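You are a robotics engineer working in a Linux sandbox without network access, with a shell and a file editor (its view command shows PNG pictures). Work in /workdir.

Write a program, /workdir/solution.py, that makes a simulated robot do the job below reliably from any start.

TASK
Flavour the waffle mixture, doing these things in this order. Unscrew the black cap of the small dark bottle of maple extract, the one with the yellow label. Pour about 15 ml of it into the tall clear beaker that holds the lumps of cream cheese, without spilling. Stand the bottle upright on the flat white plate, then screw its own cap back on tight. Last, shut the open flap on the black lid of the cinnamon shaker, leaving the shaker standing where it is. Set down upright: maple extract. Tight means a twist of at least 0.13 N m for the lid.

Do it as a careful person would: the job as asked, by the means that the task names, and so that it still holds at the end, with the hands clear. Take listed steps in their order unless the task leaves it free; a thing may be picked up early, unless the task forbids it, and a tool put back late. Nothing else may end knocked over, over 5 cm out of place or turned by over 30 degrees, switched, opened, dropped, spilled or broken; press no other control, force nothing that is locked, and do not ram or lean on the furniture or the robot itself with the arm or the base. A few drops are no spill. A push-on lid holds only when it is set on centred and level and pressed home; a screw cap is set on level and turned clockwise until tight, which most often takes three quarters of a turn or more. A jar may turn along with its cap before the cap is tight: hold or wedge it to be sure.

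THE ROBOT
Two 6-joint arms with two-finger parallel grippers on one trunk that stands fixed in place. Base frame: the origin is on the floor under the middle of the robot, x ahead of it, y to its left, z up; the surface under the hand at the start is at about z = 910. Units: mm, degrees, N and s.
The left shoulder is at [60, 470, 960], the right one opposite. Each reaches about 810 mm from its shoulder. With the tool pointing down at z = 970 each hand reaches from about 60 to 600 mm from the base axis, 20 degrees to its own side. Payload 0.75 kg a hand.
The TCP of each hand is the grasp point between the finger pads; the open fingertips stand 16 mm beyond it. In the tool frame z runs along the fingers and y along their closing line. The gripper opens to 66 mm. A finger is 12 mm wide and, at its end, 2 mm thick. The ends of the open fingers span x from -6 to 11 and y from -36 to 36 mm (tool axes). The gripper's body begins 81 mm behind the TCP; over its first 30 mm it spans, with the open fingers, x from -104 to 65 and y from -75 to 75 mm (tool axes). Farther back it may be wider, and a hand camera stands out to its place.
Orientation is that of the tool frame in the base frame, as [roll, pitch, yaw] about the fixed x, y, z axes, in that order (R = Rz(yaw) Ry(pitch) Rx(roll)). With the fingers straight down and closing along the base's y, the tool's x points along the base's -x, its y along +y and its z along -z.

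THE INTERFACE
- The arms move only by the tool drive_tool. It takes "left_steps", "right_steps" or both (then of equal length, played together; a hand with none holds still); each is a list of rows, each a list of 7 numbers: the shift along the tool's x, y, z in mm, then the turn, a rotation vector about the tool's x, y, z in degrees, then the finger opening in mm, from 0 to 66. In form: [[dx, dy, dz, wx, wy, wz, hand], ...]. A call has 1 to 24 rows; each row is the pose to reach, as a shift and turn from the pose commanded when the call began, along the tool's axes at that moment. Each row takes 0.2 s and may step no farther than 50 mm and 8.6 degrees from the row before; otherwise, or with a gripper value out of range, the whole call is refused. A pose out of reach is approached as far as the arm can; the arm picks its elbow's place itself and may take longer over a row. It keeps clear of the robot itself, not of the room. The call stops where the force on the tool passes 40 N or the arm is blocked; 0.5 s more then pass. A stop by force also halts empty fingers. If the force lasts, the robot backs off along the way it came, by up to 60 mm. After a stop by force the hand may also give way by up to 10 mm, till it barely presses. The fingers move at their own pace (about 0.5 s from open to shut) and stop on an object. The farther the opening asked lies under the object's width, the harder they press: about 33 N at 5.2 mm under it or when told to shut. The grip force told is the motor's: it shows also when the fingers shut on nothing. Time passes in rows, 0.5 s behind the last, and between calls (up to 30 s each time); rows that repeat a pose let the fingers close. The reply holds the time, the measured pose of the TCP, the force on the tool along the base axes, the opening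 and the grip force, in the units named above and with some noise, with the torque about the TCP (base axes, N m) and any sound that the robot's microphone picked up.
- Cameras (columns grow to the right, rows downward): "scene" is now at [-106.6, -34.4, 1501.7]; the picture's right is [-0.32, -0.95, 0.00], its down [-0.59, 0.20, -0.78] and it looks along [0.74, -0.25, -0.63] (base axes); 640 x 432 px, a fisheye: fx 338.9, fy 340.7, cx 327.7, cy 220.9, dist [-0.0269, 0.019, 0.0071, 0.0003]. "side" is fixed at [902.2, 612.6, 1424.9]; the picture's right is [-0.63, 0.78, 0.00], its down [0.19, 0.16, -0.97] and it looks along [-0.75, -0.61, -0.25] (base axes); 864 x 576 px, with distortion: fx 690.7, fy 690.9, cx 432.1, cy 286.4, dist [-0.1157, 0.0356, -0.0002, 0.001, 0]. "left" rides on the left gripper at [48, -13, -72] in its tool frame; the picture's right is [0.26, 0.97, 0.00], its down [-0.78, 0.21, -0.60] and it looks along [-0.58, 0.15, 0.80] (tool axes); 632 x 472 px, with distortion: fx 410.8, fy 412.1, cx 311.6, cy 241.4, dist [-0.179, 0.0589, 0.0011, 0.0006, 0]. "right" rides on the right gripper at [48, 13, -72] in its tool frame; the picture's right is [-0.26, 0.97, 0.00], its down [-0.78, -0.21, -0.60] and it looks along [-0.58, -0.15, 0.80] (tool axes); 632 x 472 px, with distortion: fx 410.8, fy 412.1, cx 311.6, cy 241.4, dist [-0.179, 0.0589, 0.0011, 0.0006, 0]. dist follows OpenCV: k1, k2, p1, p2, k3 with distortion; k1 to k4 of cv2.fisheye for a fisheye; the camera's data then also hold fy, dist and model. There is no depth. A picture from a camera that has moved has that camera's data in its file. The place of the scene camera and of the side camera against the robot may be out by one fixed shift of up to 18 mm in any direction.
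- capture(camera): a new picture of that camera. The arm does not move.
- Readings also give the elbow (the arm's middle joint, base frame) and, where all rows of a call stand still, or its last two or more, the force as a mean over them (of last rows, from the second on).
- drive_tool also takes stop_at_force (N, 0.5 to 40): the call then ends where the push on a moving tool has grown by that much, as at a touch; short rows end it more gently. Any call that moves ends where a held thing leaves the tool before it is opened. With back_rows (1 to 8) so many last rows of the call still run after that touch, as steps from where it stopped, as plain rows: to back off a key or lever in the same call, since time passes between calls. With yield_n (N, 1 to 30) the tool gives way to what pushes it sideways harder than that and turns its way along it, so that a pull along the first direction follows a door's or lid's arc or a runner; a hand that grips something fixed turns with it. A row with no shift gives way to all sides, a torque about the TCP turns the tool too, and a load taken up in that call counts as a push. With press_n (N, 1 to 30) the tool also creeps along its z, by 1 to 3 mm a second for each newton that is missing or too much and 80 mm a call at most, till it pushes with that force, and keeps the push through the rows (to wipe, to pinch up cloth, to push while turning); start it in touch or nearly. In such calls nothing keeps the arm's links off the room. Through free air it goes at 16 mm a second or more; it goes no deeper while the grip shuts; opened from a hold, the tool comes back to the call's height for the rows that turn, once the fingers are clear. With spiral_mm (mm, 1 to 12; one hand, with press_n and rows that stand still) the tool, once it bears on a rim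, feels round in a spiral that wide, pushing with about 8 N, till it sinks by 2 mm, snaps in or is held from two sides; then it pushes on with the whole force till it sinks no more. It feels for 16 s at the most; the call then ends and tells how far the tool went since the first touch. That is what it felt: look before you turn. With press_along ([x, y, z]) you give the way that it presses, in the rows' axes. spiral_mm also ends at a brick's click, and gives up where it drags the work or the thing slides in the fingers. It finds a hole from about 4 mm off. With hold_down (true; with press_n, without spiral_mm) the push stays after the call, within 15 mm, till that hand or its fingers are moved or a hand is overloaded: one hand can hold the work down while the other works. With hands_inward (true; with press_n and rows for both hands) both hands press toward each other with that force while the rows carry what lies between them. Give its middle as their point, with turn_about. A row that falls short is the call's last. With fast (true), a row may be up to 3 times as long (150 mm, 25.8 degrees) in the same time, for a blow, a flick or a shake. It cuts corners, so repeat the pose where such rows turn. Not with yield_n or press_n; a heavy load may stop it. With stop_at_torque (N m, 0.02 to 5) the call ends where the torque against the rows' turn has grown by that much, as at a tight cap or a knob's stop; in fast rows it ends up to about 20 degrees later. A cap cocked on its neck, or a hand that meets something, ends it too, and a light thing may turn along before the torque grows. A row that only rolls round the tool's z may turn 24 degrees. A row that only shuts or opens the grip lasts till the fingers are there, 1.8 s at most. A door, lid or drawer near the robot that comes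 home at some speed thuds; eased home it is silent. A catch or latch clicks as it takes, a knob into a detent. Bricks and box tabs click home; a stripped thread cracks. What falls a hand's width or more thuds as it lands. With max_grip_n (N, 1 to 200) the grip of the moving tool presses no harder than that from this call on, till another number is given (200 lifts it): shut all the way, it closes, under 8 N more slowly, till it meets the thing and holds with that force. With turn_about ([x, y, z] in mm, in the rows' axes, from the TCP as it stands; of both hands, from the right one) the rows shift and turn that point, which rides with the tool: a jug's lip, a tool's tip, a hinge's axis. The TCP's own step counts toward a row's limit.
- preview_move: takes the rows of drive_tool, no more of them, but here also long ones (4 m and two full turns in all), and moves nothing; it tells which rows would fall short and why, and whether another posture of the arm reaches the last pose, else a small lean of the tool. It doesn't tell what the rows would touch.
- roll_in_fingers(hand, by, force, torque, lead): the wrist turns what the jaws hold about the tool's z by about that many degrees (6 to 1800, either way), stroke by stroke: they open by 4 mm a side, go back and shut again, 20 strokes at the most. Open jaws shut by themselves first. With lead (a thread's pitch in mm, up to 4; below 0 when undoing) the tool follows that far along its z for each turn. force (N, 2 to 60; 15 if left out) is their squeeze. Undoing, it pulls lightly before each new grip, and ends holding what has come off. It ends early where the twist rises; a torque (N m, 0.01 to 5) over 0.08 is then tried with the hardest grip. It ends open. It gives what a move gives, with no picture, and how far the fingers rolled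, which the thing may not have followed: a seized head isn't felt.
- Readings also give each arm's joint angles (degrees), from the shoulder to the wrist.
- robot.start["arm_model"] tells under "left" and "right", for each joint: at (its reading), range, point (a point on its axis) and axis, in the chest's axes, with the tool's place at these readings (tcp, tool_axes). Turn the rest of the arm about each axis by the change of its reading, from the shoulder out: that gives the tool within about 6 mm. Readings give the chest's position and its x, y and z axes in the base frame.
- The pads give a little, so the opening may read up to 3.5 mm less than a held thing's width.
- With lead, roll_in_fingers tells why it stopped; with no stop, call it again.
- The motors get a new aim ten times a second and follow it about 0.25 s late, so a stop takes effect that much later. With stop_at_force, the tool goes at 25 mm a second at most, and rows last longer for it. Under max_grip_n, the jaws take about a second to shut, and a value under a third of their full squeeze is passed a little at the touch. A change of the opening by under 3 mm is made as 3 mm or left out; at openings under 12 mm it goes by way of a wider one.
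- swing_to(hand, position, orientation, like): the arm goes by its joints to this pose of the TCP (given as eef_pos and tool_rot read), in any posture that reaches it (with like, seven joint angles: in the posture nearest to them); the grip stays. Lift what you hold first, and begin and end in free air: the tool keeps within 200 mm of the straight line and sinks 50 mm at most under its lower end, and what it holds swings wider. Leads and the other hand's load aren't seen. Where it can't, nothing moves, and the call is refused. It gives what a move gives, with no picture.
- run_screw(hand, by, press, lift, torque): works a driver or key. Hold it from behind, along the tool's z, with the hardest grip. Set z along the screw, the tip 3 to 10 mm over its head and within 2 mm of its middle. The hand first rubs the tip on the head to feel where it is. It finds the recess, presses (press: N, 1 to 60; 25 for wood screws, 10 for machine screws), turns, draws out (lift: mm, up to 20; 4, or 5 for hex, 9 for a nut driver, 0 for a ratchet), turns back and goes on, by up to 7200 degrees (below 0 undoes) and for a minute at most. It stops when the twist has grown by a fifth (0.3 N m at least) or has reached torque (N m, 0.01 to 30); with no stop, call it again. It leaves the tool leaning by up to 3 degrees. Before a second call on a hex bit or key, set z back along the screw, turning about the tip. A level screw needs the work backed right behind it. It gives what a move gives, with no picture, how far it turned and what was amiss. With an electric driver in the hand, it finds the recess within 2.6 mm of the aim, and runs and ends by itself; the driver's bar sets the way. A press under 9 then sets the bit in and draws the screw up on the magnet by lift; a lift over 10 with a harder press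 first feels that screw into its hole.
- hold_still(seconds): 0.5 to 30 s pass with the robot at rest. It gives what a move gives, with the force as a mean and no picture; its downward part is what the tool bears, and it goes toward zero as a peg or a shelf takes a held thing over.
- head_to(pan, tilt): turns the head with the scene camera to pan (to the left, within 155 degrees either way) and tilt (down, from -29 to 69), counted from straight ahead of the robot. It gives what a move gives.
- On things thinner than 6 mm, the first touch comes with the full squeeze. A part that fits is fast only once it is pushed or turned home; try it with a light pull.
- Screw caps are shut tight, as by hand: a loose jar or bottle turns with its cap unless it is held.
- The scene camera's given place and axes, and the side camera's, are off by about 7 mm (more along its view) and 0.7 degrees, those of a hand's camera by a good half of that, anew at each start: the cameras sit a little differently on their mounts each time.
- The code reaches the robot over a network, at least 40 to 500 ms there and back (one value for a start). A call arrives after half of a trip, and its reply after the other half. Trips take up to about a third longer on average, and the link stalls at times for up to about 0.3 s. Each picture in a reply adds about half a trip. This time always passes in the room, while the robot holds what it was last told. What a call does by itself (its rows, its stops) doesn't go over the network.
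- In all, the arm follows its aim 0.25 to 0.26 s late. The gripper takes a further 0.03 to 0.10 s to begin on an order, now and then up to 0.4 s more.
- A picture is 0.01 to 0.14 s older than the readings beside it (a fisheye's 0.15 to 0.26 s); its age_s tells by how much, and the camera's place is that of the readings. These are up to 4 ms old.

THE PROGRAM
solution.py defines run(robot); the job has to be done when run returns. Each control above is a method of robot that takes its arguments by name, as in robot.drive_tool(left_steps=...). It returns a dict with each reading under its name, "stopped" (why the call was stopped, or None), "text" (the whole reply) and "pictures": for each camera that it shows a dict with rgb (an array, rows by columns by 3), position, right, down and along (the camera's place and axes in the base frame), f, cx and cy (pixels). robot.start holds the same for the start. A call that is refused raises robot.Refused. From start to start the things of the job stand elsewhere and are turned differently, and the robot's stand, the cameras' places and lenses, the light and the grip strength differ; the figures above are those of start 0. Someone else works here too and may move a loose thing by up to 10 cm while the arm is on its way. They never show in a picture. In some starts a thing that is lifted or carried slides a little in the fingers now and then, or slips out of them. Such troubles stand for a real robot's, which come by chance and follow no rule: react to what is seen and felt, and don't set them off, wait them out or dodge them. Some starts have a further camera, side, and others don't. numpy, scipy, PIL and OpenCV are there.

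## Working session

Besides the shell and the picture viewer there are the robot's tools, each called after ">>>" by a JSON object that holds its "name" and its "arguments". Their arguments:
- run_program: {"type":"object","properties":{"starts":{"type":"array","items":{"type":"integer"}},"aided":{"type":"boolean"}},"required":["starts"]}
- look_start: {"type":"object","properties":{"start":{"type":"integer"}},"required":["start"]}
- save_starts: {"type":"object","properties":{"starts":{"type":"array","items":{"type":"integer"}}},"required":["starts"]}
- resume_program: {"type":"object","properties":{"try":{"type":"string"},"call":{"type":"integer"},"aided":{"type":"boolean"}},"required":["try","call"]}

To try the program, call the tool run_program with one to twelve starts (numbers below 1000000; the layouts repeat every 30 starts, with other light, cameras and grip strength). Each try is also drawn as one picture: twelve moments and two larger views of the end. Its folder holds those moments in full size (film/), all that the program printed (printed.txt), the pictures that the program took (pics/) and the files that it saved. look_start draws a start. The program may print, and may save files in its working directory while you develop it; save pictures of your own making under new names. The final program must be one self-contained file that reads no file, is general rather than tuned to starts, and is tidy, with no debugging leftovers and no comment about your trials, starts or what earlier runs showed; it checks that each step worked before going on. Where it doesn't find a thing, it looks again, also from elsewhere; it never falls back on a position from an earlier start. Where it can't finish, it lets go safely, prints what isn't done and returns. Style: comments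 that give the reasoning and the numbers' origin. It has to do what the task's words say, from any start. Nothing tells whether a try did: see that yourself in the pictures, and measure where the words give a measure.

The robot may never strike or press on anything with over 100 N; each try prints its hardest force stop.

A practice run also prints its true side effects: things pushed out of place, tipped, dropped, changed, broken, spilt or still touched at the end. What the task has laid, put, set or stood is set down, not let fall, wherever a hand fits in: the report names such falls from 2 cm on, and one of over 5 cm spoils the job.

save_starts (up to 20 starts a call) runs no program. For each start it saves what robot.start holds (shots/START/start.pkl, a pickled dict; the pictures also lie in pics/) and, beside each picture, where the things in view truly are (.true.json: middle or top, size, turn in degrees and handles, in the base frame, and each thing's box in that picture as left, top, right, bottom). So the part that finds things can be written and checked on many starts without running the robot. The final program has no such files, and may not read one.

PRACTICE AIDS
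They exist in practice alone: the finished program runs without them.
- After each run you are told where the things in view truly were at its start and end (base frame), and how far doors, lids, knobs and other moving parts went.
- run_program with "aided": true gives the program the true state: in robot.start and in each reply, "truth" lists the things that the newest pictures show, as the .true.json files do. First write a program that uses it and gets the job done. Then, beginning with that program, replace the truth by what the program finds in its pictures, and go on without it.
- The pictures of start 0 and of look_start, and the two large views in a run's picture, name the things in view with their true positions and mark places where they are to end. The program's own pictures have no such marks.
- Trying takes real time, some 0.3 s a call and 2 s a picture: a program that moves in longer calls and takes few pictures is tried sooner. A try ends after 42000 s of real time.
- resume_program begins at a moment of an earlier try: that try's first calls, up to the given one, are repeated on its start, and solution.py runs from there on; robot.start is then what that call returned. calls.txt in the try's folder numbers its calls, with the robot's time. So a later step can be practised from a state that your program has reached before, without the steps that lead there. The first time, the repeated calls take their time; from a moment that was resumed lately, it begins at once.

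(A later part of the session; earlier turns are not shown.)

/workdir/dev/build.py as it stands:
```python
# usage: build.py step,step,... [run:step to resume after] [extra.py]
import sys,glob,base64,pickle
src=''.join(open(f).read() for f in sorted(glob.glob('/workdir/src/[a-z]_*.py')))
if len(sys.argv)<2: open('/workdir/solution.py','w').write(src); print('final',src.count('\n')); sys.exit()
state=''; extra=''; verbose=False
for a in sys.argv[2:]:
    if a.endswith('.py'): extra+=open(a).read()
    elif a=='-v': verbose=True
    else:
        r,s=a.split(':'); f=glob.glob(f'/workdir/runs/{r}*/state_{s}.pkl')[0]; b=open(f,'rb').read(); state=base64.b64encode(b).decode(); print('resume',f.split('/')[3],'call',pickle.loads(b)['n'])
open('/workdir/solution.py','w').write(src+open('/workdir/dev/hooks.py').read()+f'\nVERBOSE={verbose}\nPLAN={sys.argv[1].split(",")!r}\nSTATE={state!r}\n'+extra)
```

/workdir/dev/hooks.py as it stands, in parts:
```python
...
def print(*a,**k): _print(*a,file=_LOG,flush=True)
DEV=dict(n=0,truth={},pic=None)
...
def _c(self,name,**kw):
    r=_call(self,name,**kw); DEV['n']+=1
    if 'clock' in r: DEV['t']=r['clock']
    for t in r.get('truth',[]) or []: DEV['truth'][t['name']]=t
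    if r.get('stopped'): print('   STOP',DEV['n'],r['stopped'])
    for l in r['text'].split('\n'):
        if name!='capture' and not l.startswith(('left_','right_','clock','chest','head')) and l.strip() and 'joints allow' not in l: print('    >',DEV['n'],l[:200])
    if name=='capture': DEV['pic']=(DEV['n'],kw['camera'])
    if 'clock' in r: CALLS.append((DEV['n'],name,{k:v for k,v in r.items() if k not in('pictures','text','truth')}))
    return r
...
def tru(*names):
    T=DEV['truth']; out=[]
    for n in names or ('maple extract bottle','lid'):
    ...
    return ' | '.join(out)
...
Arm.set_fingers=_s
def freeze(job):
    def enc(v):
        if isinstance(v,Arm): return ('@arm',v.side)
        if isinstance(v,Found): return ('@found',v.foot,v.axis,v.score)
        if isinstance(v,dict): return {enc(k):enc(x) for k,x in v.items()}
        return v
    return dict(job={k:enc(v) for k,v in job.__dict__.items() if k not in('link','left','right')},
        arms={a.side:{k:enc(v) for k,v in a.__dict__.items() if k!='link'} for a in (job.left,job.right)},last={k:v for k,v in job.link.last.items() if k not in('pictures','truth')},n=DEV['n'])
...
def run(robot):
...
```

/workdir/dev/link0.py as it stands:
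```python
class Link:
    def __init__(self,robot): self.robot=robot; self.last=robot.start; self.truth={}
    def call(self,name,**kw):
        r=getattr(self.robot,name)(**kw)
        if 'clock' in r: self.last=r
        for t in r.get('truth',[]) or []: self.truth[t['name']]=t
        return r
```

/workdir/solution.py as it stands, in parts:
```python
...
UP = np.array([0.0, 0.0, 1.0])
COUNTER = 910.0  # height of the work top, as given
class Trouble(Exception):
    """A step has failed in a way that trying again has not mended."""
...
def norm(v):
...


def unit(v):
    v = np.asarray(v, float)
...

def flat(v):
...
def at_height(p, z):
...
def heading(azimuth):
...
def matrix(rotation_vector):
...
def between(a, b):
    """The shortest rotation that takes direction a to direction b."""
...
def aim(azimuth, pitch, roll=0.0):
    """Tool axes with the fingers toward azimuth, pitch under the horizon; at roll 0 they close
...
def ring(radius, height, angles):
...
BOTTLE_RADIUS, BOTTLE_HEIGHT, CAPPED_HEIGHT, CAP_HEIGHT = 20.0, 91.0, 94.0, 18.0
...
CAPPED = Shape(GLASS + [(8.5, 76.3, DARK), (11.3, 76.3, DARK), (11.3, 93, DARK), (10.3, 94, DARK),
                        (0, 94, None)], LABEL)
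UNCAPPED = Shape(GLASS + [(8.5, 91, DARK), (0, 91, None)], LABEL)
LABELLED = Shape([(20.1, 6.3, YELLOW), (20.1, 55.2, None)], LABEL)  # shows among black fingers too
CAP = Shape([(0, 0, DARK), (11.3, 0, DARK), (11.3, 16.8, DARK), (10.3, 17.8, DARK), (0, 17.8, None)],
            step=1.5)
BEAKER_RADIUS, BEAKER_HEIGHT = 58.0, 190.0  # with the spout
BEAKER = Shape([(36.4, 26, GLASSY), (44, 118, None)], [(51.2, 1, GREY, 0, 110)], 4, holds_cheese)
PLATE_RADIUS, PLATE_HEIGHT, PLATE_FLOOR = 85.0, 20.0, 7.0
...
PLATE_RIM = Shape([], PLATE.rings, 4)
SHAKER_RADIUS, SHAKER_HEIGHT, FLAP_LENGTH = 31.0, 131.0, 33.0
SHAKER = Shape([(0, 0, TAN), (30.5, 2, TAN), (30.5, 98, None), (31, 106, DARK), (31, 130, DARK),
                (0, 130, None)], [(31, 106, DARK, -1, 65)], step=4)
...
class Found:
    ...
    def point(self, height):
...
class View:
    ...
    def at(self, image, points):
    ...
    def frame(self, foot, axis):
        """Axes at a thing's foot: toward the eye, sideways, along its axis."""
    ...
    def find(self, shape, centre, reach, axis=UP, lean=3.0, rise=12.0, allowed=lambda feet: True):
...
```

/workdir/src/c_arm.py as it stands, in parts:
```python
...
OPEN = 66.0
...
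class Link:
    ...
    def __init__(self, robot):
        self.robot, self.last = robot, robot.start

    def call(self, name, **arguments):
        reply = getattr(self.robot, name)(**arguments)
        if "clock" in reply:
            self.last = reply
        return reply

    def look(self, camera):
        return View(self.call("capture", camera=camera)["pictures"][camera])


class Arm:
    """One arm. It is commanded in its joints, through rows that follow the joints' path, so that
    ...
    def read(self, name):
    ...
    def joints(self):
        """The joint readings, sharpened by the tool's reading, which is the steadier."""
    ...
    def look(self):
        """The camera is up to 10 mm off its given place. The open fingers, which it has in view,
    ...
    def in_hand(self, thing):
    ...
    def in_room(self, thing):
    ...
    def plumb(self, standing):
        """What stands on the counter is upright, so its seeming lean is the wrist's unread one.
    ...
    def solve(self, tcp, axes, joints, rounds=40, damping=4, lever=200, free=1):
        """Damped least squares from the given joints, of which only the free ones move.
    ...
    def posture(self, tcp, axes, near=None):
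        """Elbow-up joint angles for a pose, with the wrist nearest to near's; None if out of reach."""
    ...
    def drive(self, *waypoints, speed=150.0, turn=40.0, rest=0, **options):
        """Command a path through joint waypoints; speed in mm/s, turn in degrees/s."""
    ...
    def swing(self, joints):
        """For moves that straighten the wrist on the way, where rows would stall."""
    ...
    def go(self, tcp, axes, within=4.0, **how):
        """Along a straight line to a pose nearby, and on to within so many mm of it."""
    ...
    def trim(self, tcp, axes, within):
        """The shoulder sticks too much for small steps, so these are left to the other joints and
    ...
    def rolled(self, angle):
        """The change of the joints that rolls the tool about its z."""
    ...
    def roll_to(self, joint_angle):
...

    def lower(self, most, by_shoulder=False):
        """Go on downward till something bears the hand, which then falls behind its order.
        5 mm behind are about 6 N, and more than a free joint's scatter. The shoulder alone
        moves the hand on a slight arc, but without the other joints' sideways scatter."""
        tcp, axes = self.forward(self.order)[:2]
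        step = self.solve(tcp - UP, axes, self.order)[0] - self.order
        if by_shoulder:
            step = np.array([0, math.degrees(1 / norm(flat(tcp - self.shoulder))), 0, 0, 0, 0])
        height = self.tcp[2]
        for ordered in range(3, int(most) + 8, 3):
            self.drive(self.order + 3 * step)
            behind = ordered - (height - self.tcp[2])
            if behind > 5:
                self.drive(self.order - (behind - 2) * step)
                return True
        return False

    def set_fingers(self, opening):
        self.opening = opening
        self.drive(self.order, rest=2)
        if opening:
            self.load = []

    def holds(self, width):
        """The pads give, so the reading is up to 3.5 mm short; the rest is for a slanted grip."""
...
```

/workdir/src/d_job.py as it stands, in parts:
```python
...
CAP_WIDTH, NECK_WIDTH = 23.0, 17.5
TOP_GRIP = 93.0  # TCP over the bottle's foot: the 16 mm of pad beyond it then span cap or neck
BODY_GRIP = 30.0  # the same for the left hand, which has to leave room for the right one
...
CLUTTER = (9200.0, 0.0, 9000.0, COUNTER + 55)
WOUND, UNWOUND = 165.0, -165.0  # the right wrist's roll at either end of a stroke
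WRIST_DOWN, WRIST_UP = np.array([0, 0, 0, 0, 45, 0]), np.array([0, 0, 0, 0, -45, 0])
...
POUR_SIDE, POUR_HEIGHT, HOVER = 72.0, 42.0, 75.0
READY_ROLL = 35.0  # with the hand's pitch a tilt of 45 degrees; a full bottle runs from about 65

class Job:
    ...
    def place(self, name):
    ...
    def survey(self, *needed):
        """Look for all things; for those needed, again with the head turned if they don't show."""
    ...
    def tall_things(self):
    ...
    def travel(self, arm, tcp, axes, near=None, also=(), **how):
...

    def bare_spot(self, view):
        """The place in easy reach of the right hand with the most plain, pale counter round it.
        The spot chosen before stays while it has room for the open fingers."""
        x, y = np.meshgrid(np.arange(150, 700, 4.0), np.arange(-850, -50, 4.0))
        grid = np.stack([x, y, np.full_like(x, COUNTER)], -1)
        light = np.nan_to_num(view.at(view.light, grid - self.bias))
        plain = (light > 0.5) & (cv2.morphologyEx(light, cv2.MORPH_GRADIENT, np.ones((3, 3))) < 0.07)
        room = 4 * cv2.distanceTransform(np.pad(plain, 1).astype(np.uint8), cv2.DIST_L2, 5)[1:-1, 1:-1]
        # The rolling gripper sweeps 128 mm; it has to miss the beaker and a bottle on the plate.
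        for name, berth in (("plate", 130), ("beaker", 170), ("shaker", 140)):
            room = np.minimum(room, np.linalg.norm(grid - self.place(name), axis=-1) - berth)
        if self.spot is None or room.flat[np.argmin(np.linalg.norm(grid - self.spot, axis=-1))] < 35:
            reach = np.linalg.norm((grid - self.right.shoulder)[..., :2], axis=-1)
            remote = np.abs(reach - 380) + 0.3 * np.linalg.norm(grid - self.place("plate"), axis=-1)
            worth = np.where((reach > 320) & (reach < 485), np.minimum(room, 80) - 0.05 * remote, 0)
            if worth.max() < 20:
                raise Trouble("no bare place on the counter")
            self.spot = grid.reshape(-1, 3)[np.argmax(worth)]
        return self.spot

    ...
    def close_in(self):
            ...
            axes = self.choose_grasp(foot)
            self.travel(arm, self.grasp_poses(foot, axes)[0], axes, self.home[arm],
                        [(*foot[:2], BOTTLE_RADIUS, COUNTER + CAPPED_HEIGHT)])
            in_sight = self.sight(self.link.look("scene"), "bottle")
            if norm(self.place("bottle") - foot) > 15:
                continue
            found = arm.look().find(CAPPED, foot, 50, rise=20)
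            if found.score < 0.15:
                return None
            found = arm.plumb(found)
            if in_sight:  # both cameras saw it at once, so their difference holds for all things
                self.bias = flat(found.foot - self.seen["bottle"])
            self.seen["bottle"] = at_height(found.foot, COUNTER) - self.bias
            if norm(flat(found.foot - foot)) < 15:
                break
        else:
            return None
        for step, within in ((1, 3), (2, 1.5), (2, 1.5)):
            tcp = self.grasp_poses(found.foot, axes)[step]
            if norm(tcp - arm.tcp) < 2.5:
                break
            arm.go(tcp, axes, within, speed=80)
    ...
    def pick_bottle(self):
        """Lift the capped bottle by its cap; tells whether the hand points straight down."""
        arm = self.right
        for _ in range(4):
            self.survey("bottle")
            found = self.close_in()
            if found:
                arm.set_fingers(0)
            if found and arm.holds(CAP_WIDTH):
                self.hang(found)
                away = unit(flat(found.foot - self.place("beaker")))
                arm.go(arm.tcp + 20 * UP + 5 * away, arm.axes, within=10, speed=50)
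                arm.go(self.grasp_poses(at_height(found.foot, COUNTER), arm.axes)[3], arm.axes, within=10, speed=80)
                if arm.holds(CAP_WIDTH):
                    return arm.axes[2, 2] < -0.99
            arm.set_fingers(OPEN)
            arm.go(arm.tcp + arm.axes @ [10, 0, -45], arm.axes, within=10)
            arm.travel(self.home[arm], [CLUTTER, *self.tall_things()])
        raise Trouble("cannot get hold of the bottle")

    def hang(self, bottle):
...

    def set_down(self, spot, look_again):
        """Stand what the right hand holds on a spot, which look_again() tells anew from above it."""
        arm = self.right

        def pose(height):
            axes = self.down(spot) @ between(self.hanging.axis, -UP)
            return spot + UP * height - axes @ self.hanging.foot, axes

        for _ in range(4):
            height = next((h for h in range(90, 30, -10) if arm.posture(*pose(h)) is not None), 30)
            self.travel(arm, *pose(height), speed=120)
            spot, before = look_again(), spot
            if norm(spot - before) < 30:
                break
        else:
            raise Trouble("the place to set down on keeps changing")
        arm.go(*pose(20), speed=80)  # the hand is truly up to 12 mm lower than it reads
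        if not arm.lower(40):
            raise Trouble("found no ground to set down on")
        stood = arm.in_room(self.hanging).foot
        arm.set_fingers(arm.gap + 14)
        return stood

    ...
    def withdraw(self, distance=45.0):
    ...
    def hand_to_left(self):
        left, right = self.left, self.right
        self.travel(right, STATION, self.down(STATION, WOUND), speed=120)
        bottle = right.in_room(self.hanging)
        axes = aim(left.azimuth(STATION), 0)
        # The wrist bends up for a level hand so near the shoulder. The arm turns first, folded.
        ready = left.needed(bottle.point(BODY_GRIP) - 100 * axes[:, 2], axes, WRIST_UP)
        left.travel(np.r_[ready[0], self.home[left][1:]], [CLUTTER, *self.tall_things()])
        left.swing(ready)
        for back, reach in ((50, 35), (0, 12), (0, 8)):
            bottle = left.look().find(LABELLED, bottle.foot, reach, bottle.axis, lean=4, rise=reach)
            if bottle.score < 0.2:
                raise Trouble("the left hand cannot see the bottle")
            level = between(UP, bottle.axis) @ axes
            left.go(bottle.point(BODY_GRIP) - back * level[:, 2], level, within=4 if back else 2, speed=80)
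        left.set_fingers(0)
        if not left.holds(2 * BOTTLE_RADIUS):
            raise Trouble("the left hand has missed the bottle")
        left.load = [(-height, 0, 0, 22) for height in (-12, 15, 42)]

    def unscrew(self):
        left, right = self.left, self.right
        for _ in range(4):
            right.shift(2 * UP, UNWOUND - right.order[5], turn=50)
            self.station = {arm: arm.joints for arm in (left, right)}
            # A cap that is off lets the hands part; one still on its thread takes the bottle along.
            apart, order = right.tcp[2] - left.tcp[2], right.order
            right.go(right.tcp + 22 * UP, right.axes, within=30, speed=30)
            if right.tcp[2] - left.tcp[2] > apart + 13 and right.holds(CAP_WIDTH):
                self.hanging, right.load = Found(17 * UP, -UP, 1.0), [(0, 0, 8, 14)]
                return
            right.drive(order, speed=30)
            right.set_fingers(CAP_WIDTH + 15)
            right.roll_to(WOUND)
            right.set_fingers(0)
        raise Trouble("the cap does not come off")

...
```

```bash
cd /workdir; cat dev/e8.py; grep -n "def press\|def jac\|class Kin\|def kin" -A8 dev/lib0.py dev/kin0.py dev/common.py dev/link0.py 2>/dev/null | cut -c1-220 | head -50; for r in 010 011 012 013; do echo "== $r"; cut -c1-170 runs/${r}_start5/printed.txt | grep -v "joints allow" | tail -9; done
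```

```text
def run(robot):
    b=Bot(robot); b.gap={'left':66,'right':0}
    h='right'; K=kin(b,h)
    for k in range(9):
        dz=np.clip((35-b.last['right_force'][2])/1.8,-2,7)
        if k==0: b.cmd_to(h,b.cmd[h][0]-UP*0)
        r=b.cmd_to(h,b.cmd[h][0]-UP*dz,b.cmd[h][1]@rot(UP,24),w=6); 
        print(round(dz,1),r['right_force'],r['right_wrist_torque'],b.pose(h)[0],b.pose(h)[1][:2,2]*57.3,rel(b)[:-26])
    pic(b,h)
    dump()
dev/kin0.py:1:class Kin:
dev/kin0.py-2-    def __init__(s,m,chest):
dev/kin0.py-3-        J=[0,1,3,4,5,6]; s.at=np.array(m['at'])[J]; s.rng=np.array(m['range'])[J]
dev/kin0.py-4-        s.pt=np.array(m['point'])[J]+chest; s.ax=[unit(a) for a in np.array(m['axis'])[J]]
dev/kin0.py-5-        s.tcp=np.array(m['tcp'])+chest; s.R=Rot.from_matrix(np.array(m['tool_axes']).T).as_matrix()
dev/kin0.py-6-    def fk(s,q):
dev/kin0.py-7-        R=np.eye(3); t=np.zeros(3); P=[];A=[]
dev/kin0.py-8-        for k in range(6):
dev/kin0.py-9-            P.append(R@s.pt[k]+t); A.append(R@s.ax[k])
--
dev/common.py:14:def kin(b,h):
dev/common.py-15-    return Kin(MODEL[h] if MODEL else b.r.start['arm_model'][h],np.array([0,0,960.]))
dev/common.py-16-MODEL= {'left': {'at': [0.02, -19.23, 0.0, 90.77, 0.06, 108.89, 0.13], 'range': [[-175.0, 175.0], [-104.0, 70.0], [0.0, 0.0], [2.0, 178.0], [-175.0, 175.0], [-105.0, 126.0], [-175.0, 175.0]], 'point': [[
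== 010
    [('maple', [281.0, -27.0, 1040.0], 64.0, 163, {}), ('lid', [266.0, -170.0, 919.0], -48.0, 0, {})]
== 011
AssertionError: , 0.29, 0.03]
right_finger_gap: 21.3
right_grip_force: 33.5
right_joint angles: [51.5, 2.5, 0.0, 88.1, 0.9, 90.2, 175.1]
right_elbow: [104.8, -413.1, 1256.9]
right hand out of reach, approached as far as the arm can: row 13 (row 13: joint 6 at its end (1 is at the shoulder); short by 4.0 mm and 4.0 degrees)
chest position: [0.1, -0.0, 960.2]
chest axes: [[1.0, 0.0, 0.0], [0.0, 1.0, 0.0], [0.0, 0.0, 1.0]]
head pan, tilt: [-19.0, 62.9]
== 012
 t 107.8 right [ 325.8 -287.3 1009.8] cmd-meas [-2.9 -2.5 10.3] [-2.   1.  -0.5] F [4.1, 3.1, 19.2] T [-0.29, 0.51, 0.07] gap 21.3 33.4 q [34.4, -7.3, 0.0, 108.0, 0.1, 77
rel 24 bottle [328.0, -283.0, 963.0] yaw -97 tilt 3 plate [327.0, -289.0] -146
 t 110.7 right [ 326.6 -286.5 1009.7] cmd-meas [-3.7 -3.3 10.4] [-2.2  1.4 -0.8] F [3.0, 3.7, 17.4] T [0.04, 0.13, 0.08] gap 21.3 33.4 q [34.5, -7.4, 0.0, 108.1, 0.1, 76.
rel 17 bottle [333.0, -282.0, 962.0] yaw -112 tilt 2 plate [327.0, -289.0] -146
 t 113.7 right [ 329.8 -283.8 1008.8] cmd-meas [-6.9 -6.  11.3] [-3.3  3.  -1.5] F [8.2, 7.9, 34.0] T [-0.33, 0.29, 0.13] gap 21.6 32.7 q [34.5, -7.8, 0.0, 108.8, 0.2, 74
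rel 15 bottle [336.0, -286.0, 962.0] yaw -135 tilt 2 plate [327.0, -289.0] -146
 t 116.6 right [ 332.3 -285.  1008.8] cmd-meas [-9.4 -4.8 11.3] [-3.2  3.6 -1.2] F [7.2, 4.2, 30.6] T [-0.13, 0.06, 0.17] gap 21.6 32.9 q [34.3, -7.9, 0.0, 108.9, -0.2, 7
rel 15 bottle [337.0, -291.0, 962.0] yaw -160 tilt 2 plate [327.0, -289.0] -146
 t 119.6 right [ 333.9 -288.  1008.7] cmd-meas [-11.   -1.8  11.4] [-2.9  3.9 -1. ] F [7.4, 0.0, 27.4] T [0.22, -0.33, 0.11] gap 21.6 33.3 q [34.0, -8.0, 0.0, 109.0, -0.7
== 013
[ 328.2 -278.2  920.7] [-2.1 -4.2 57.1] 0.3480392156862745
[ 325.8 -287.8  922.4] [-1.4  1.4 57.3] 0.6323529411764706
 t 115.0 right [ 323.2 -286.  1014.3] cmd-meas [1.9 2.6 5.5] [ 0.1 -0.3  0.2] F [-8.5, -7.6, -6.2] T [0.21, -0.14, -0.02] gap 50.4 0.0 q [36.2, -6.5, 0.0, 106.3, -2.2, 80
rel 75 bottle [322.0, -282.0, 962.0] yaw -73 tilt 0 plate [327.0, -289.0] -146
dq [ 0.1 -0.  -1.  -0.   0.7 -0.2] q [ 36.4  -6.4 106.1  -2.3  80.1 -57.7] [-5.76, -5.17, 0.11] [0.07, -0.01, -0.01] [ 323.8 -285.4 1014.7] [-1.7 -1.4  0.1] rel 75 bottle
dq [ 0.1  0.1 -0.2  0.1  0.  -0.1] q [ 36.4  -6.4 106.1  -2.4  79.8 -57.7] [2.2, 1.26, 12.58] [-0.19, 0.57, -0.04] [ 325.  -284.6 1014.5] [-1.6 -1.7  0.2] rel 75 bottle [
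dq [ 0.1  0.6  0.2  0.1 -0.3 -0.1] q [ 36.4  -6.7 106.5  -2.4  79.2 -57.7] [3.65, 2.35, 21.65] [-0.35, 0.81, 0.01] [ 325.1 -284.6 1014.4] [-1.2 -2.2  0.2] rel 75 bottle [
dq [ 0.1  1.2  0.6  0.1 -0.6 -0. ] q [ 36.4  -7.1 106.9  -2.4  78.5 -57.7] [2.41, 0.89, 29.49] [-0.34, 0.97, -0.02] [ 325.3 -284.5 1014.2] [-0.9 -2.7  0.2] rel 75 bottle 
dq [ 0.1  1.6  0.9  0.1 -0.6 -0. ] q [ 36.4  -7.3 107.3  -2.4  77.6 -57.7] [2.2, 1.26, 37.68] [-0.35, 0.86, 0.02] [ 326.4 -283.7 1014.1] [-0.3 -3.3  0.2] rel 75 bottle [3
```

```bash
cd /workdir; cat > src/e_pour.py <<'E'

    # ---- pouring

    def pour_pose(self, rim, height):
        """The left hand beside a rim, where rolling it tips the bottle's mouth over the opening."""
        left = self.left
        azimuth = left.azimuth(rim + POUR_SIDE * heading(left.azimuth(rim) + 90))
        beside = rim + POUR_SIDE * heading(azimuth + 90) - 6 * heading(azimuth)
        for pitch in (30, 25, 20):  # steeper keeps the gripper's body higher; flatter reaches farther
            if left.posture(beside + UP * HOVER + 30 * heading(azimuth), aim(azimuth, pitch), WRIST_DOWN) is not None:
                break
        return beside + UP * height, aim(azimuth, pitch)

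    def line_up(self):
        """Bring the bottle over the rim. Each arm is up to 20 mm wrong about its own place, so the
        right hand's camera measures from bottle to beaker in one picture. Gives that camera's close
        view of the beaker's floor with the beaker, or None if the beaker is not where it was."""
        left, right = self.left, self.right
        self.survey("beaker")
        foot = self.place("beaker")
        tcp, axes = self.pour_pose(foot + UP * BEAKER_HEIGHT, HOVER)
        self.travel(left, tcp, axes, WRIST_DOWN, speed=120)
        axes = axes @ matrix(UP * READY_ROLL)
        left.go(tcp, axes, within=10)
        self.survey()
        if norm(self.place("beaker") - foot) > 20:
            return None
        azimuth = right.azimuth(foot)
        # The camera sits to one side, so this much aside it has the beaker between the fingers.
        aside = 1.6 * right.eye[1] * heading(azimuth + 90)
        self.travel(right, at_height(foot - 200 * heading(azimuth) + aside, 1075), aim(azimuth, 48), self.home[right])
        for reach in (50, 15, 15, 15, 15, 15, 15):
            view, believed = right.look(), left.in_room(self.held)
            beaker = view.find(BEAKER, foot, reach, lean=2, rise=20)
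            bottle = view.find(LABELLED, believed.foot, 45, believed.axis, lean=5, rise=30)
            if beaker.score < 0.4 or bottle.score < 0.25:
                return None
            foot = beaker.foot
            miss = self.pour_pose(beaker.point(BEAKER_HEIGHT), POUR_HEIGHT)[0] - bottle.point(BODY_GRIP)
            if norm(flat(miss)) < 6 and abs(miss[2]) < 4:
                break
            left.go(left.tcp + (flat(miss) if norm(flat(miss)) > 15 else miss), axes, within=2.5, speed=60)
        else:
            return None
        right.go(at_height(foot - 155 * heading(azimuth) + aside, COUNTER + 65), aim(azimuth, 52), within=8)
        self.link.call("hold_still", seconds=1)  # later pictures are compared with this one
        view = right.look()
        beaker = view.find(BEAKER, foot, 15, lean=2, rise=15)
        return (view, beaker) if beaker.score > 0.4 and norm(flat(beaker.foot - foot)) < 12 else None

    def tilt(self):
        return math.degrees(math.acos(self.left.in_room(self.held).axis[2]))

    def tip(self, degrees):
        if not self.left.drive(self.left.order + self.left.rolled(degrees), turn=20, rest=2):
            raise Trouble("the left hand was stopped while it poured")

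    def dose(self, view, beaker):
        """Tip the bottle bit by bit while the extract gathers under the cheese. How full the bottle
        is only decides when it begins to run. 15 ml stand 4 mm deep, too little to read against the
        cheese; but the pool closes over the floor, 66 mm wide, at about 13 ml, and a step gives 2."""
        wall = np.array([ring(34, height, range(-65, 66)) for height in np.arange(10, 34, 0.25)])
        wall = beaker.foot + wall @ view.frame(beaker.foot, beaker.axis)
        empty = view.at(view.light, wall)
        in_sight = np.isfinite(empty).all(0)
        if in_sight.mean() < 0.5:
            raise Trouble("cannot see the beaker's floor")

        def dark_band():
            """All along the front wall, how many mm have turned dark."""
            now = self.right.look()
            return 0.25 * (now.at(now.light, wall) < 0.55 * empty).sum(0)[in_sight]

        self.tip(20)
        while (band := dark_band()).mean() < 0.3:
            if self.tilt() > 110:
                raise Trouble("nothing has reached the beaker")
            self.tip(3)
        onset = self.tilt()
        # The floor closes 6 to 9 degrees after the first drops; 12 would be 20 ml at the least.
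        while np.percentile(band, 10) < 3 and self.tilt() < onset + 11:
            self.tip(2 if self.tilt() < onset + 3 and band.mean() < 2 else 1.2)
            band = dark_band()
        self.tip(1.2)
        return dark_band

    def pour(self):
        left, right = self.left, self.right
        left.go(left.tcp + 110 * UP, left.axes, within=10, speed=100)
        for _ in range(4):
            if sight := self.line_up():
                break
            left.go(at_height(left.tcp, COUNTER + BEAKER_HEIGHT + HOVER), left.axes, within=10, speed=60)
            self.go_home(right)
        else:
            raise Trouble("cannot line the bottle up with the beaker")
        ready = left.order
        try:
            dark_band = self.dose(*sight)
            self.link.call("hold_still", seconds=0.5)
        finally:
            left.drive(ready)
            left.go(left.tcp + UP * (HOVER - POUR_HEIGHT), left.axes @ matrix(UP * -READY_ROLL), within=10, speed=60)
        if np.percentile(dark_band(), 25) < 3:
            raise Trouble("too little has reached the beaker")
E
cat > src/f_cap.py <<'E'

    # ---- back to the right hand and onto the plate

    def hand_back(self):
        """Both arms return to the postures in which the cap came off; their errors are then the
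        same, and only a slip of the bottle since has to be made up for."""
        left, right = self.left, self.right
        self.go_home(right)
        tcp, axes = left.forward(self.station[left])[:2]
        mouth = tcp + axes @ self.held_at_first.point(BOTTLE_HEIGHT)
        self.travel(left, tcp + 110 * UP, axes, WRIST_UP, speed=120)
        for _ in range(3):
            self.look_at_held()
            level = between(left.axes @ self.held.axis, axes @ self.held_at_first.axis) @ left.axes
            left.go(mouth - level @ self.held.point(BOTTLE_HEIGHT), level, within=2, speed=80)
            neck, down = right.forward(self.station[right])[:2]
            # The cap had risen by 2 mm, and the pads' middle lies 2 mm along the tool's x.
            neck = neck + left.in_room(self.held).point(BOTTLE_HEIGHT) - mouth - 2 * UP - 2 * down[:, 0]
            self.travel(right, neck + 65 * UP, down, self.station[right], [(*neck[:2], 40, neck[2])])
            right.go(neck, down, within=1.5, speed=60)
            right.set_fingers(0)
            if right.holds(NECK_WIDTH):
                break
            self.withdraw(65)
        else:
            raise Trouble("the right hand cannot take the bottle back")
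        self.hang(right.in_room(Found(np.array([2, 0, TOP_GRIP]), -UP, 1.0)))
        self.release_left()

    def release_left(self):
        left = self.left
        left.set_fingers(OPEN)
        left.go(left.tcp - 100 * left.axes[:, 2], left.axes, within=10, speed=80)
        left.swing(np.r_[left.joints[0], self.home[left][1:]])
        self.go_home(left)

    def plate_spot(self, foot):
        """The plate's middle; if that is at the end of the hand's reach, a nearer part of its floor."""
        inward = flat(self.right.shoulder - foot)
        return at_height(foot + unit(inward) * np.clip(norm(inward) - 490, 0, 25), COUNTER + PLATE_FLOOR)

    def look_at_plate(self):
        self.survey("plate")
        foot = self.place("plate")
        if norm(flat(foot - self.right.tcp)) < 60:
            rim = self.right.look().find(PLATE_RIM, foot, 30, lean=1, rise=10)
            foot = rim.foot if rim.score > 0.35 else foot
        return self.plate_spot(foot)

    def stand_on_plate(self):
        self.stood = self.set_down(self.plate_spot(self.place("plate")), self.look_at_plate)
        self.withdraw(50)

    # ---- the cap goes back on

    def seek(self, name, shape, near, height, roll, also):
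        """Find a thing from above with the right hand's camera, all round if it has been moved."""
        arm = self.right
        for reach, turn in ((25, roll), (130, 0), (130, 120), (130, -120)):
            axes = self.down(near, turn)
            rise = next((h for h in range(60, 0, -10) if reach > 25
                         and arm.posture(near + UP * (height + h), axes) is not None), 0)
            self.travel(arm, near + UP * (height + rise), axes, also=also, speed=120)
            found = arm.look().find(shape, near, reach, lean=2, rise=12)
            if found.score > 0.3:
                return found
        raise Trouble(f"cannot find the {name} again")

    def bottle_in_way(self):
        return [(*self.stood[:2], BOTTLE_RADIUS, self.stood[2] + CAPPED_HEIGHT)]

    def pick_cap(self):
        """Two grips, a quarter turn apart, slide the cap onto the axis that the wrist rolls about."""
        arm = self.right
        for _ in range(4):
            cap = self.seek("cap", CAP, self.cap, 90, 0, self.bottle_in_way())
            self.cap = at_height(cap.foot, self.cap[2])
            if norm(flat(cap.foot - arm.tcp)) > 25:
                continue
            axes = self.down(cap.foot)
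            arm.go(cap.foot + 45 * UP, axes, within=2, speed=80)
            cap = arm.look().find(CAP, cap.foot, 10, lean=1, rise=6)
            if cap.score < 0.3:
                continue
            arm.go(cap.foot + UP * CAP_GRIP, axes, within=1.2, speed=40)
            arm.set_fingers(0)
            if arm.holds(CAP_WIDTH):
                arm.set_fingers(CAP_WIDTH + 10)
                arm.roll_to(arm.order[5] - 90)
                arm.set_fingers(0)
            if arm.holds(CAP_WIDTH):
                self.hang_cap(arm.tcp[2] - cap.foot[2])
                arm.go(arm.tcp + 70 * UP, arm.axes, within=10, speed=80)
            if arm.holds(CAP_WIDTH):
                return
            arm.set_fingers(OPEN)
        raise Trouble("cannot pick the cap up")

    def find_mouth(self):
        """With the cap hovering over it. Two views half a turn apart cancel the camera's own error."""
        arm, height = self.right, BOTTLE_HEIGHT + self.hanging.foot[2] + 22
        for _ in range(4):
            bottle = self.seek("bottle", UNCAPPED, self.stood, height, UNWOUND + 180, self.bottle_in_way())
            self.stood = at_height(arm.plumb(bottle).foot, self.stood[2])
            if norm(flat(self.stood - arm.tcp)) < 25:
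                break
        arm.go(self.stood + UP * height, self.down(self.stood, UNWOUND + 180), within=1.5, speed=60)
        views = [arm.look().find(UNCAPPED, self.stood, 10)]
        arm.roll_to(UNWOUND)
        views.append(arm.look().find(UNCAPPED, self.stood, 10))
        mouths = [view.point(BOTTLE_HEIGHT) for view in views]
        if min(view.score for view in views) < 0.25 or norm(mouths[0] - mouths[1]) > 8:
            return None
        bottle = Found(np.mean([view.foot for view in views], 0), unit(views[0].axis + views[1].axis), 1.0)
        return arm.plumb(bottle).point(BOTTLE_HEIGHT)

    def set_cap_on(self):
        """The cap has little over a millimetre of play. Where it lands on the lip, it is lifted and
        tried beside; it is on when it has sunk over the neck, which it does by 9 to 12 mm."""
        arm = self.right
        for _ in range(3):
            if (mouth := self.find_mouth()) is None:
                continue
            axes, cap = self.down(mouth, UNWOUND), self.hanging.foot
            outward = flat(mouth - arm.shoulder)
            drift = outward * (mouth[2] + cap[2] - arm.shoulder[2]) / norm(outward) ** 2  # per mm that it sinks
            for nudge in [0 * UP] + [1.5 * heading(angle) for angle in (0, 180, 60, 240, 120, 300)]:
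                arm.go(mouth + 16 * UP - axes @ cap, axes, within=3, speed=40)
                arm.sink_to(mouth[2] + cap[2] + 5)
                over = arm.tcp[2] - cap[2] - mouth[2]
                for _ in range(2):
                    arm.trim(mouth + nudge + over * (UP - drift) - arm.axes @ cap, axes, 0.4)
                arm.lower(over + 16, by_shoulder=True)
                if mouth[2] - arm.in_room(self.hanging).foot[2] > 5:
                    return
            arm.go(mouth + 25 * UP - axes @ cap, axes, within=5, speed=40)
        raise Trouble("the cap does not go onto the neck")

    def screw_tight(self):
        """The left hand seldom reaches the plate. Pressed onto it with over 30 N, the bottle slips
        only at about 0.2 N m, so a cap that takes it along, for a while, is tight."""
        arm = self.right
        for stroke in range(4):
            resting, twists = arm.order, []
            for _ in range(3 if stroke else 0):
                arm.bear_down(PRESS)
            while arm.order[5] < WOUND - 1 and not (tight := len(twists) > 3 and np.mean(twists[-4:]) > 0.11):
                if arm.bear_down(PRESS if stroke else 12, min(41.25, WOUND - arm.order[5])) and stroke:
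                    twists.append(arm.read("wrist_torque")[2])
            arm.drive(np.r_[resting[:5], arm.joints[5]], speed=40)
            arm.set_fingers(CAP_WIDTH + 12)
            if tight:
                return
            arm.roll_to(UNWOUND)
            arm.set_fingers(0)
        raise Trouble("the cap does not tighten")

    def cap_bottle(self):
        arm = self.right
        self.pick_cap()
        self.set_cap_on()
        self.screw_tight()
        self.withdraw(45)
        if arm.look().find(CAPPED, self.stood, 25).score < 0.25:
            raise Trouble("the capped bottle does not stand where it should")
        self.go_home(arm, self.bottle_in_way())
E
cat > src/g_flap.py <<'E'

    # ---- the shaker

    def flap_axes(self, lid):
        """The steepest way for the left hand to look at the lid and reach all over it."""
        arm = self.left
        for pitch in (90, 80, 70, 60, 50, 40):
            axes = aim(arm.azimuth(lid), pitch)
            places = (lid + axes @ [25, 0, -100], lid + 65 * UP + 30 * heading(arm.azimuth(lid)) - 16 * axes[:, 2])
            postures = [arm.posture(tcp, axes, self.home[arm]) for tcp in places]
            if all(joints is not None and joints[2] > 32 for joints in postures):
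                return axes
        raise Trouble("the left hand cannot reach the shaker")

    def look_at_lid(self):
        """The lid's middle, the way to its open half, how plainly that shows, and the tool's axes.
        The open half is a brown sieve; the rest is black."""
        arm = self.left
        for _ in range(4):
            self.survey("shaker")
            foot = self.place("shaker")
            for reach in (50, 15):
                axes = self.flap_axes(foot + UP * SHAKER_HEIGHT)
                self.travel(arm, foot + UP * SHAKER_HEIGHT + axes @ [25, 0, -100], axes, self.home[arm])
                view = arm.look()
                shaker = view.find(SHAKER, foot, reach, rise=20)
                if shaker.score < 0.25:
                    break
                angles = np.arange(0, 360, 10)
                r, g, _ = view.at(view.rgb, shaker.point(SHAKER_HEIGHT - 2)
                                  + np.array([ring(radius, 0, angles) for radius in range(10, 25, 2)])).T
                brown = np.nan_to_num((r - g) / (r + g + 0.1)).mean(1) @ [heading(a) for a in angles] / len(angles)
                shaker = arm.plumb(shaker)
                foot = shaker.point(SHAKER_HEIGHT) - UP * SHAKER_HEIGHT
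            else:
                return shaker.point(SHAKER_HEIGHT), unit(brown), norm(brown), axes
            self.go_home(arm)
        raise Trouble("the left hand cannot see the shaker")

    def shut_flap(self):
        """The flap is hinged across the lid's middle. The shut fingers come down behind it, fold it
        over and press near its edge, which is still over the shaker's foot, till it clicks."""
        arm = self.left
        for edge in (22, 25, 19):
            lid, forward, _, axes = self.look_at_lid()
            arm.set_fingers(0)
            for ahead, height in ((-22, 52), (-22, 22), (edge, 22)):
                arm.go(lid + ahead * forward + UP * height - axes @ FINGERTIP, axes, within=2.5, speed=50)
            self.link.heard.clear()
            arm.lower(32)
            for force in (10, 18, 26, 32, 32):
                if "click" in self.link.heard or not arm.bear_down(force):
                    break
            arm.go(lid + edge * forward + UP * 60 - axes @ FINGERTIP, axes, within=10, speed=60)
            arm.set_fingers(OPEN)
            if "click" in self.link.heard:
                return self.go_home(arm)
        raise Trouble("the flap does not click shut")
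E
python3 - <<'E'
p='/workdir/src/c_arm.py'; s=open(p).read()
s=s.replace('''        self.robot, self.last = robot, robot.start
''','''        self.robot, self.last, self.heard = robot, robot.start, set()
''')
s=s.replace('''            self.last = reply
        return reply
''','''            self.last = reply
        for line in reply["text"].splitlines():
            if line.startswith("heard"):
                self.heard.update(sound for sound in ("click", "thud") if sound in line)
        return reply
''')
a=s.index("    def lower(self"); b=s.index("    def set_fingers")
s=s[:a]+'''    def shoulder_step(self):
        """The change of the shoulder alone that lowers the hand by 1 mm. It moves on a slight arc,
        but without the sideways scatter of the other joints' friction."""
        return np.array([0, math.degrees(1 / norm(flat(self.tcp - self.shoulder))), 0, 0, 0, 0])

    def sink_to(self, height):
        for _ in range(8):
            if self.tcp[2] < height + 1.5:
                break
            self.drive(self.order + min(self.tcp[2] - height, 6) * self.shoulder_step())

    def lower(self, most, by_shoulder=False):
        """Go on downward till something bears the hand, which then falls behind its order.
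        5 mm behind are about 6 N, and more than a free joint's scatter."""
        tcp, axes = self.forward(self.order)[:2]
        step = self.shoulder_step() if by_shoulder else self.solve(tcp - UP, axes, self.order)[0] - self.order
        height, ordered, sunk = self.tcp[2], 0, 0
        for count in range(int(most / 3) + 8):
            stuck = sunk < 1 and count < 5  # up to 15 mm of order go into breaking the shoulder free
            self.drive(self.order + 3 * step)
            sunk = height - self.tcp[2]
            ordered = sunk if stuck else ordered + 3
            if ordered - sunk > 5:
                self.drive(self.order - (ordered - sunk - 2) * step)
                return True
            if sunk > most:
                break
        return False

    def bear_down(self, force, roll=0.0):
        """One step toward pushing straight down with this force. Ordering a lower place would also
        push sideways, so each joint is wound up by its own share: about 4 N m to the degree."""
        tcp, _, pivots, hinges = self.forward(self.joints)
        levers = np.cross(hinges, tcp - pivots) @ -UP / 1000
        missing = np.clip(force - self.read("force")[2], -12, 12)
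        return self.drive(self.order + missing * levers / 4.5 + self.rolled(roll), turn=90)

'''+s[b:]
open(p,'w').write(s)

p='/workdir/src/d_job.py'; s=open(p).read()
s=s.replace('''READY_ROLL = 35.0''','''CAP_GRIP = 19.0  # TCP over the counter to pick the cap up, which leaves 3 mm under the fingertips
PRESS = 32.0  # as hard as the stop at 40 N allows, with the joints' friction in the reading
FINGERTIP = np.array([4.0, 0.0, 16.0])
READY_ROLL = 35.0''')
s=s.replace('''    def bare_spot(self, view):''','''    def go_home(self, arm, also=()):
        arm.travel(self.home[arm], [CLUTTER, *self.tall_things(), *also])

    def bare_spot(self, view):''')
s=s.replace("            arm.travel(self.home[arm], [CLUTTER, *self.tall_things()])\n","            self.go_home(arm)\n")
s=s.replace('''                self.hanging, right.load = Found(17 * UP, -UP, 1.0), [(0, 0, 8, 14)]
                return
''','''                self.hang_cap(17)
                self.held_at_first = self.look_at_held()
                return
''')
s=s.replace('''    def set_down(self''','''    def hang_cap(self, below):
        self.hanging, self.right.load = Found(below * UP, -UP, 1.0), [(0, 0, 8, 14)]

    def set_down(self''')
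s=s.replace('''    def unscrew(self):''','''    def look_at_held(self):
        """How the bottle lies in the left hand."""
        left = self.left
        for _ in range(2):
            believed = left.in_room(self.held)
            bottle = left.look().find(LABELLED, believed.foot, 12, believed.axis, lean=5, rise=15)
            if bottle.score > 0.2 and left.holds(2 * BOTTLE_RADIUS):
                self.held = left.in_hand(bottle)
                return self.held
        raise Trouble("the left hand has lost the bottle")

    def unscrew(self):''')
s=s.replace('''        left.load = [(-height''','''        self.held = Found(np.array([BODY_GRIP, 0, 0]), np.array([-1.0, 0, 0]), 1.0)
        left.load = [(-height''')
s=s.replace('''                return None
            found = arm.plumb(found)
        return found
''','''                return None
            found = arm.plumb(found)
        if in_sight and norm(flat(found.foot - self.place("bottle"))) < 20:
            self.bias = flat(found.foot - self.seen["bottle"])
        return found
''')
open(p,'w').write(s)

p='/workdir/dev/hooks.py'; s=open(p).read()
s=s.replace("def freeze(job):","""_bd=Arm.bear_down
def _b(self,f,roll=0.):
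    r=_bd(self,f,roll)
    if WATCH: self.link.look('scene')
    print('   bear',DEV['n'],f,'F',self.read('force'),'T',self.read('wrist_torque')[2],self.tcp,'q6 %.0f'%self.joints[5],'lean',self.axes[:2,2]*57.3,tru('maple extract bottle') if WATCH else ''); return r
Arm.bear_down=_b
_lo=Arm.lower
def _l(self,*a,**k):
    t=self.tcp
    if WATCH: self.link.look('scene'); print('      before',tru())
    r=_lo(self,*a,**k)
    if WATCH: self.link.look('scene')
    print('   lower',DEV['n'],r,t,'by',self.tcp-t,tru() if WATCH else ''); return r
Arm.lower=_l
def freeze(job):""")
s=s.replace("    if name=='capture': DEV['pic']","    if name=='capture': DEV['pic']")
open(p,'w').write(s)
p='/workdir/dev/build.py'; s=open(p).read()
s=s.replace("verbose=False\n","verbose=False; watch=False\n").replace("    elif a=='-v': verbose=True\n","    elif a=='-v': verbose=True\n    elif a=='-w': watch=True\n").replace("VERBOSE={verbose}","VERBOSE={verbose}\\nWATCH={watch}")
open(p,'w').write(s)
E
python3 dev/build.py fetch_bottle,hand_to_left,unscrew,park_cap,hand_back,stand_on_plate,pick_cap,set_cap_on,screw_tight,finish,shut_flap -w dev/x4.py 2>/dev/null; cat > dev/x4.py <<'E'
def finish(job):
    job.withdraw(45); job.right.look().find(CAPPED,job.stood,25); job.go_home(job.right,job.bottle_in_way())
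E
python3 dev/build.py fetch_bottle,hand_to_left,unscrew,park_cap,hand_back,stand_on_plate,pick_cap,set_cap_on,screw_tight,finish,shut_flap -w dev/x4.py; python3 -c "import ast;ast.parse(open('solution.py').read())"
```

```text
(no output)
```

>>> {"name": "run_program", "arguments": {"starts": [0], "aided": true}}

```text
start 0: the program ran to its end; ended at 94 s after 52 calls; force stops 0; side effects: none; picture: runs/026_start0/film.png
truly, at the start (base frame, mm): maple extract bottle middle [473.0, -79.0, 955.0], turned -17.0 degrees; mixing beaker middle [375.0, 64.0, 1005.0], turned -117.0 degrees; side plate middle [350.0, -232.0, 920.0], turned 100.0 degrees; cinnamon shaker flap middle [379.0, 180.0, 1055.0], turned to 88.0 degrees (shut 0.0, open 110.0); tongs middle [514.0, -431.0, 925.0], turned -90.0 degrees; cinnamon shaker cap middle [380.0, 180.0, 1029.0], turned -90.0 degrees; cereal bowl middle [564.0, 377.0, 962.0], turned -90.0 degrees; cinnamon shaker middle [380.0, 180.0, 972.0], turned -90.0 degrees; stick blender middle [575.0, -341.0, 940.0], turned -90.0 degrees; blender button middle [575.0, -232.0, 969.0], slid to -0.0 (shut 0.0, open 3.0); cream cheese slice middle [363.0, 70.0, 971.0]
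truly, at the end (base frame, mm): maple extract bottle middle [403.0, -650.0, 955.0], turned -88.0 degrees; mixing beaker middle [375.0, 64.0, 1005.0], turned -117.0 degrees; side plate middle [350.0, -232.0, 920.0], turned 100.0 degrees; cinnamon shaker flap middle [379.0, 180.0, 1055.0], turned to 88.0 degrees (shut 0.0, open 110.0); lid middle [403.0, -650.0, 995.0], turned -88.0 degrees; paper towel middle [640.0, -638.0, 911.0], its own corners [[503.0, -568.0, 911.0], [508.0, -718.0, 911.0], [777.0, -708.0, 911.0], [772.0, -558.0, 911.0]], 100% lying open; tongs middle [514.0, -431.0, 925.0], turned -90.0 degrees; right gadget drawer middle [447.0, -699.0, 758.0], slid to 0.0 (shut 0.0, open 360.0); cinnamon shaker cap middle [380.0, 180.0, 1029.0], turned -90.0 degrees; cereal bowl middle [564.0, 377.0, 962.0], turned -90.0 degrees; cinnamon shaker middle [380.0, 180.0, 972.0], turned -90.0 degrees; stick blender middle [575.0, -341.0, 940.0], turned -90.0 degrees; cream cheese slice middle [363.0, 70.0, 971.0]; steel mixing bowl middle [815.0, -810.0, 960.0], turned -90.0 degrees
truly, parts that move: cinnamon shaker flap turns from 0 (shut) to 110 (open) degrees: 88 at the start, 88 to 88 on the way, 88 at the end; blender button slides from 0 (shut) to 3 (open) mm: -0 at the start, -0 to -0 on the way, -0 at the end; left gadget drawer slides from 0 (shut) to 360 (open) mm: 0 at the start, 0 to 0 on the way, 0 at the end; right gadget drawer slides from 0 (shut) to 360 (open) mm: 0 at the start, 0 to 0 on the way, 0 at the end
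^^^^^^^
                for share, guess in zip(shares, on_way)), **how)
                ^^^^^^^^^^^^^^^^^^^^^^^^^^^^^^^^^^^^^^^^^^^^^^^^
  File "solution.py", line 612, in move
    raise Trouble(f"the {self.side} arm was stopped on its way")
<run_path>.Trouble: the right arm was stopped on its way
```

```bash
cd /workdir; cut -c1-210 runs/026_start0/log.txt | tail -32; tail -4 runs/026_start0/calls.txt | cut -c1-300
```

```text
   find (12, 'right') CAPPED 0.53 [465.8 -66.3 911. ] d [-0.8  0.1  1.6] lean [-0.7 -0.6]
   find (16, 'right') CAPPED 0.45 [462.8 -69.4 910.3] d [0.7 0.  0.4] lean [-0.9 -0.5]
   fingers 0 17 right [ 457.7  -72.5 1003.8] q [44.8 33.7 52.2  0.6 80.5 -0.1] lead [-0.1 -0.5  0.2  0.2 -0.3  0. ] gap 21.6 F [-17.0, -15.9, -1.7] T -0.03
      before maple  [399.0, -650.0, 957.0] y-89.0 t3 | lid [398.0, -652.0, 997.0] y-89.0 t3 | rel 0
   lower 31 True [ 393.9 -641.7 1021.8] by [ 3.6 -1.1 -1.9] maple  [400.0, -651.0, 956.0] y-89.0 t4 | lid [401.0, -653.0, 996.0] y-89.0 t4 | rel 0
   fingers 35 32 right [ 396.1 -642.8 1016.9] q [-27.5  -4.6 104.8   0.7  66.2  -0.4] lead [-0.   0.2  0.3 -0.2  0.1 -0. ] gap 35.6 F [-0.5, 0.4, 2.7] T 0.05
   fingers 66 34 right [ 375.2 -635.7 1101.1] q [-28.2  -9.8  94.3   1.   81.1  -0.8] lead [ 0.3 -1.2 -0.2 -0.5 -0.4  0.4] gap 65.6 F [-0.9, 0.6, -10.0] T 0.02
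   find (38, 'right') CAPPED 0.52 [ 395.8 -636.1  908.6] d [20.5  7.5 -1.4] lean [ 0.8 -0.4]
   find (41, 'right') CAPPED 0.46 [ 399.5 -638.9  909.9] d [-1.8 -0.1 -0.1] lean [-0.2 -0. ]
   find (43, 'right') CAPPED 0.45 [ 398.8 -638.9  912.4] d [0.5 0.1 2.5] lean [-0.1  0.1]
   find (46, 'right') CAPPED 0.51 [ 398.  -638.9  912.2] d [-0.2 -0.6 -0.2] lean [-0.2  0.5]
   fingers 0 47 right [ 398.7 -635.9 1002.8] q [-26.3   4.1  95.9   0.4  79.8   0.1] lead [ 0.2  0.4 -0.1 -0.3 -0.2  0.1] gap 21.6 F [3.1, -3.0, 8.9] T 0.01
   STOP 49 stopped in row 1 (right hand): the held thing left the tool; the commanded pose is now the measured one
    > 49 stopped in row 1 (right hand): the held thing left the tool; the commanded pose is now the measured one
~~~~~~~~~~~~~~~~~~~~~~~~~^^
  File "solution.py", line 958, in fetch_bottle
    if self.pick_bottle():
       ~~~~~~~~~~~~~~~~^^
  File "solution.py", line 905, in pick_bottle
    arm.go(self.grasp_poses(at_height(found.foot, COUNTER), arm.axes)[3], arm.axes, within=10, speed=80)
    ~~~~~~^^^^^^^^^^^^^^^^^^^^^^^^^^^^^^^^^^^^^^^^^^^^^^^^^^^^^^^^^^^^^^^^^^^^^^^^^^^^^^^^^^^^^^^^^^^^^^
  File "solution.py", line 630, in go
    self.move(*(self.solve(start + share * (tcp - start), self.forward(guess)[1], guess)[0]
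    ~~~~~~~~~^^^^^^^^^^^^^^^^^^^^^^^^^^^^^^^^^^^^^^^^^^^^^^^^^^^^^^^^^^^^^^^^^^^^^^^^^^^^^^
                for share, guess in zip(shares, on_way)), **how)
                ^^^^^^^^^^^^^^^^^^^^^^^^^^^^^^^^^^^^^^^^^^^^^^^^
  File "solution.py", line 612, in move
    raise Trouble(f"the {self.side} arm was stopped on its way")
<run_path>.Trouble: the right arm was stopped on its way

    49 left [ 300.2  470.7 1157.8] q [ -0.3 -19.2  90.8   0.1 109.1  -0.3] lead [ 0.2 -0.1  0.  -0.1 -0.2  0.1] gap 66.0 F [0.1, -0.1, 0.2] T 0.03
    49 right [ 399.8 -639.8 1028.5] q [-26.7   3.8  91.3   0.3  84.4  -0.3] lead [0. 0. 0. 0. 0. 0.] gap 0.0 F [-2.0, 0.2, -0.6] T 0.01
49 92.5 s drive_tool
50 92.7 s capture
51 93.1 s capture
52 93.5 s capture
```

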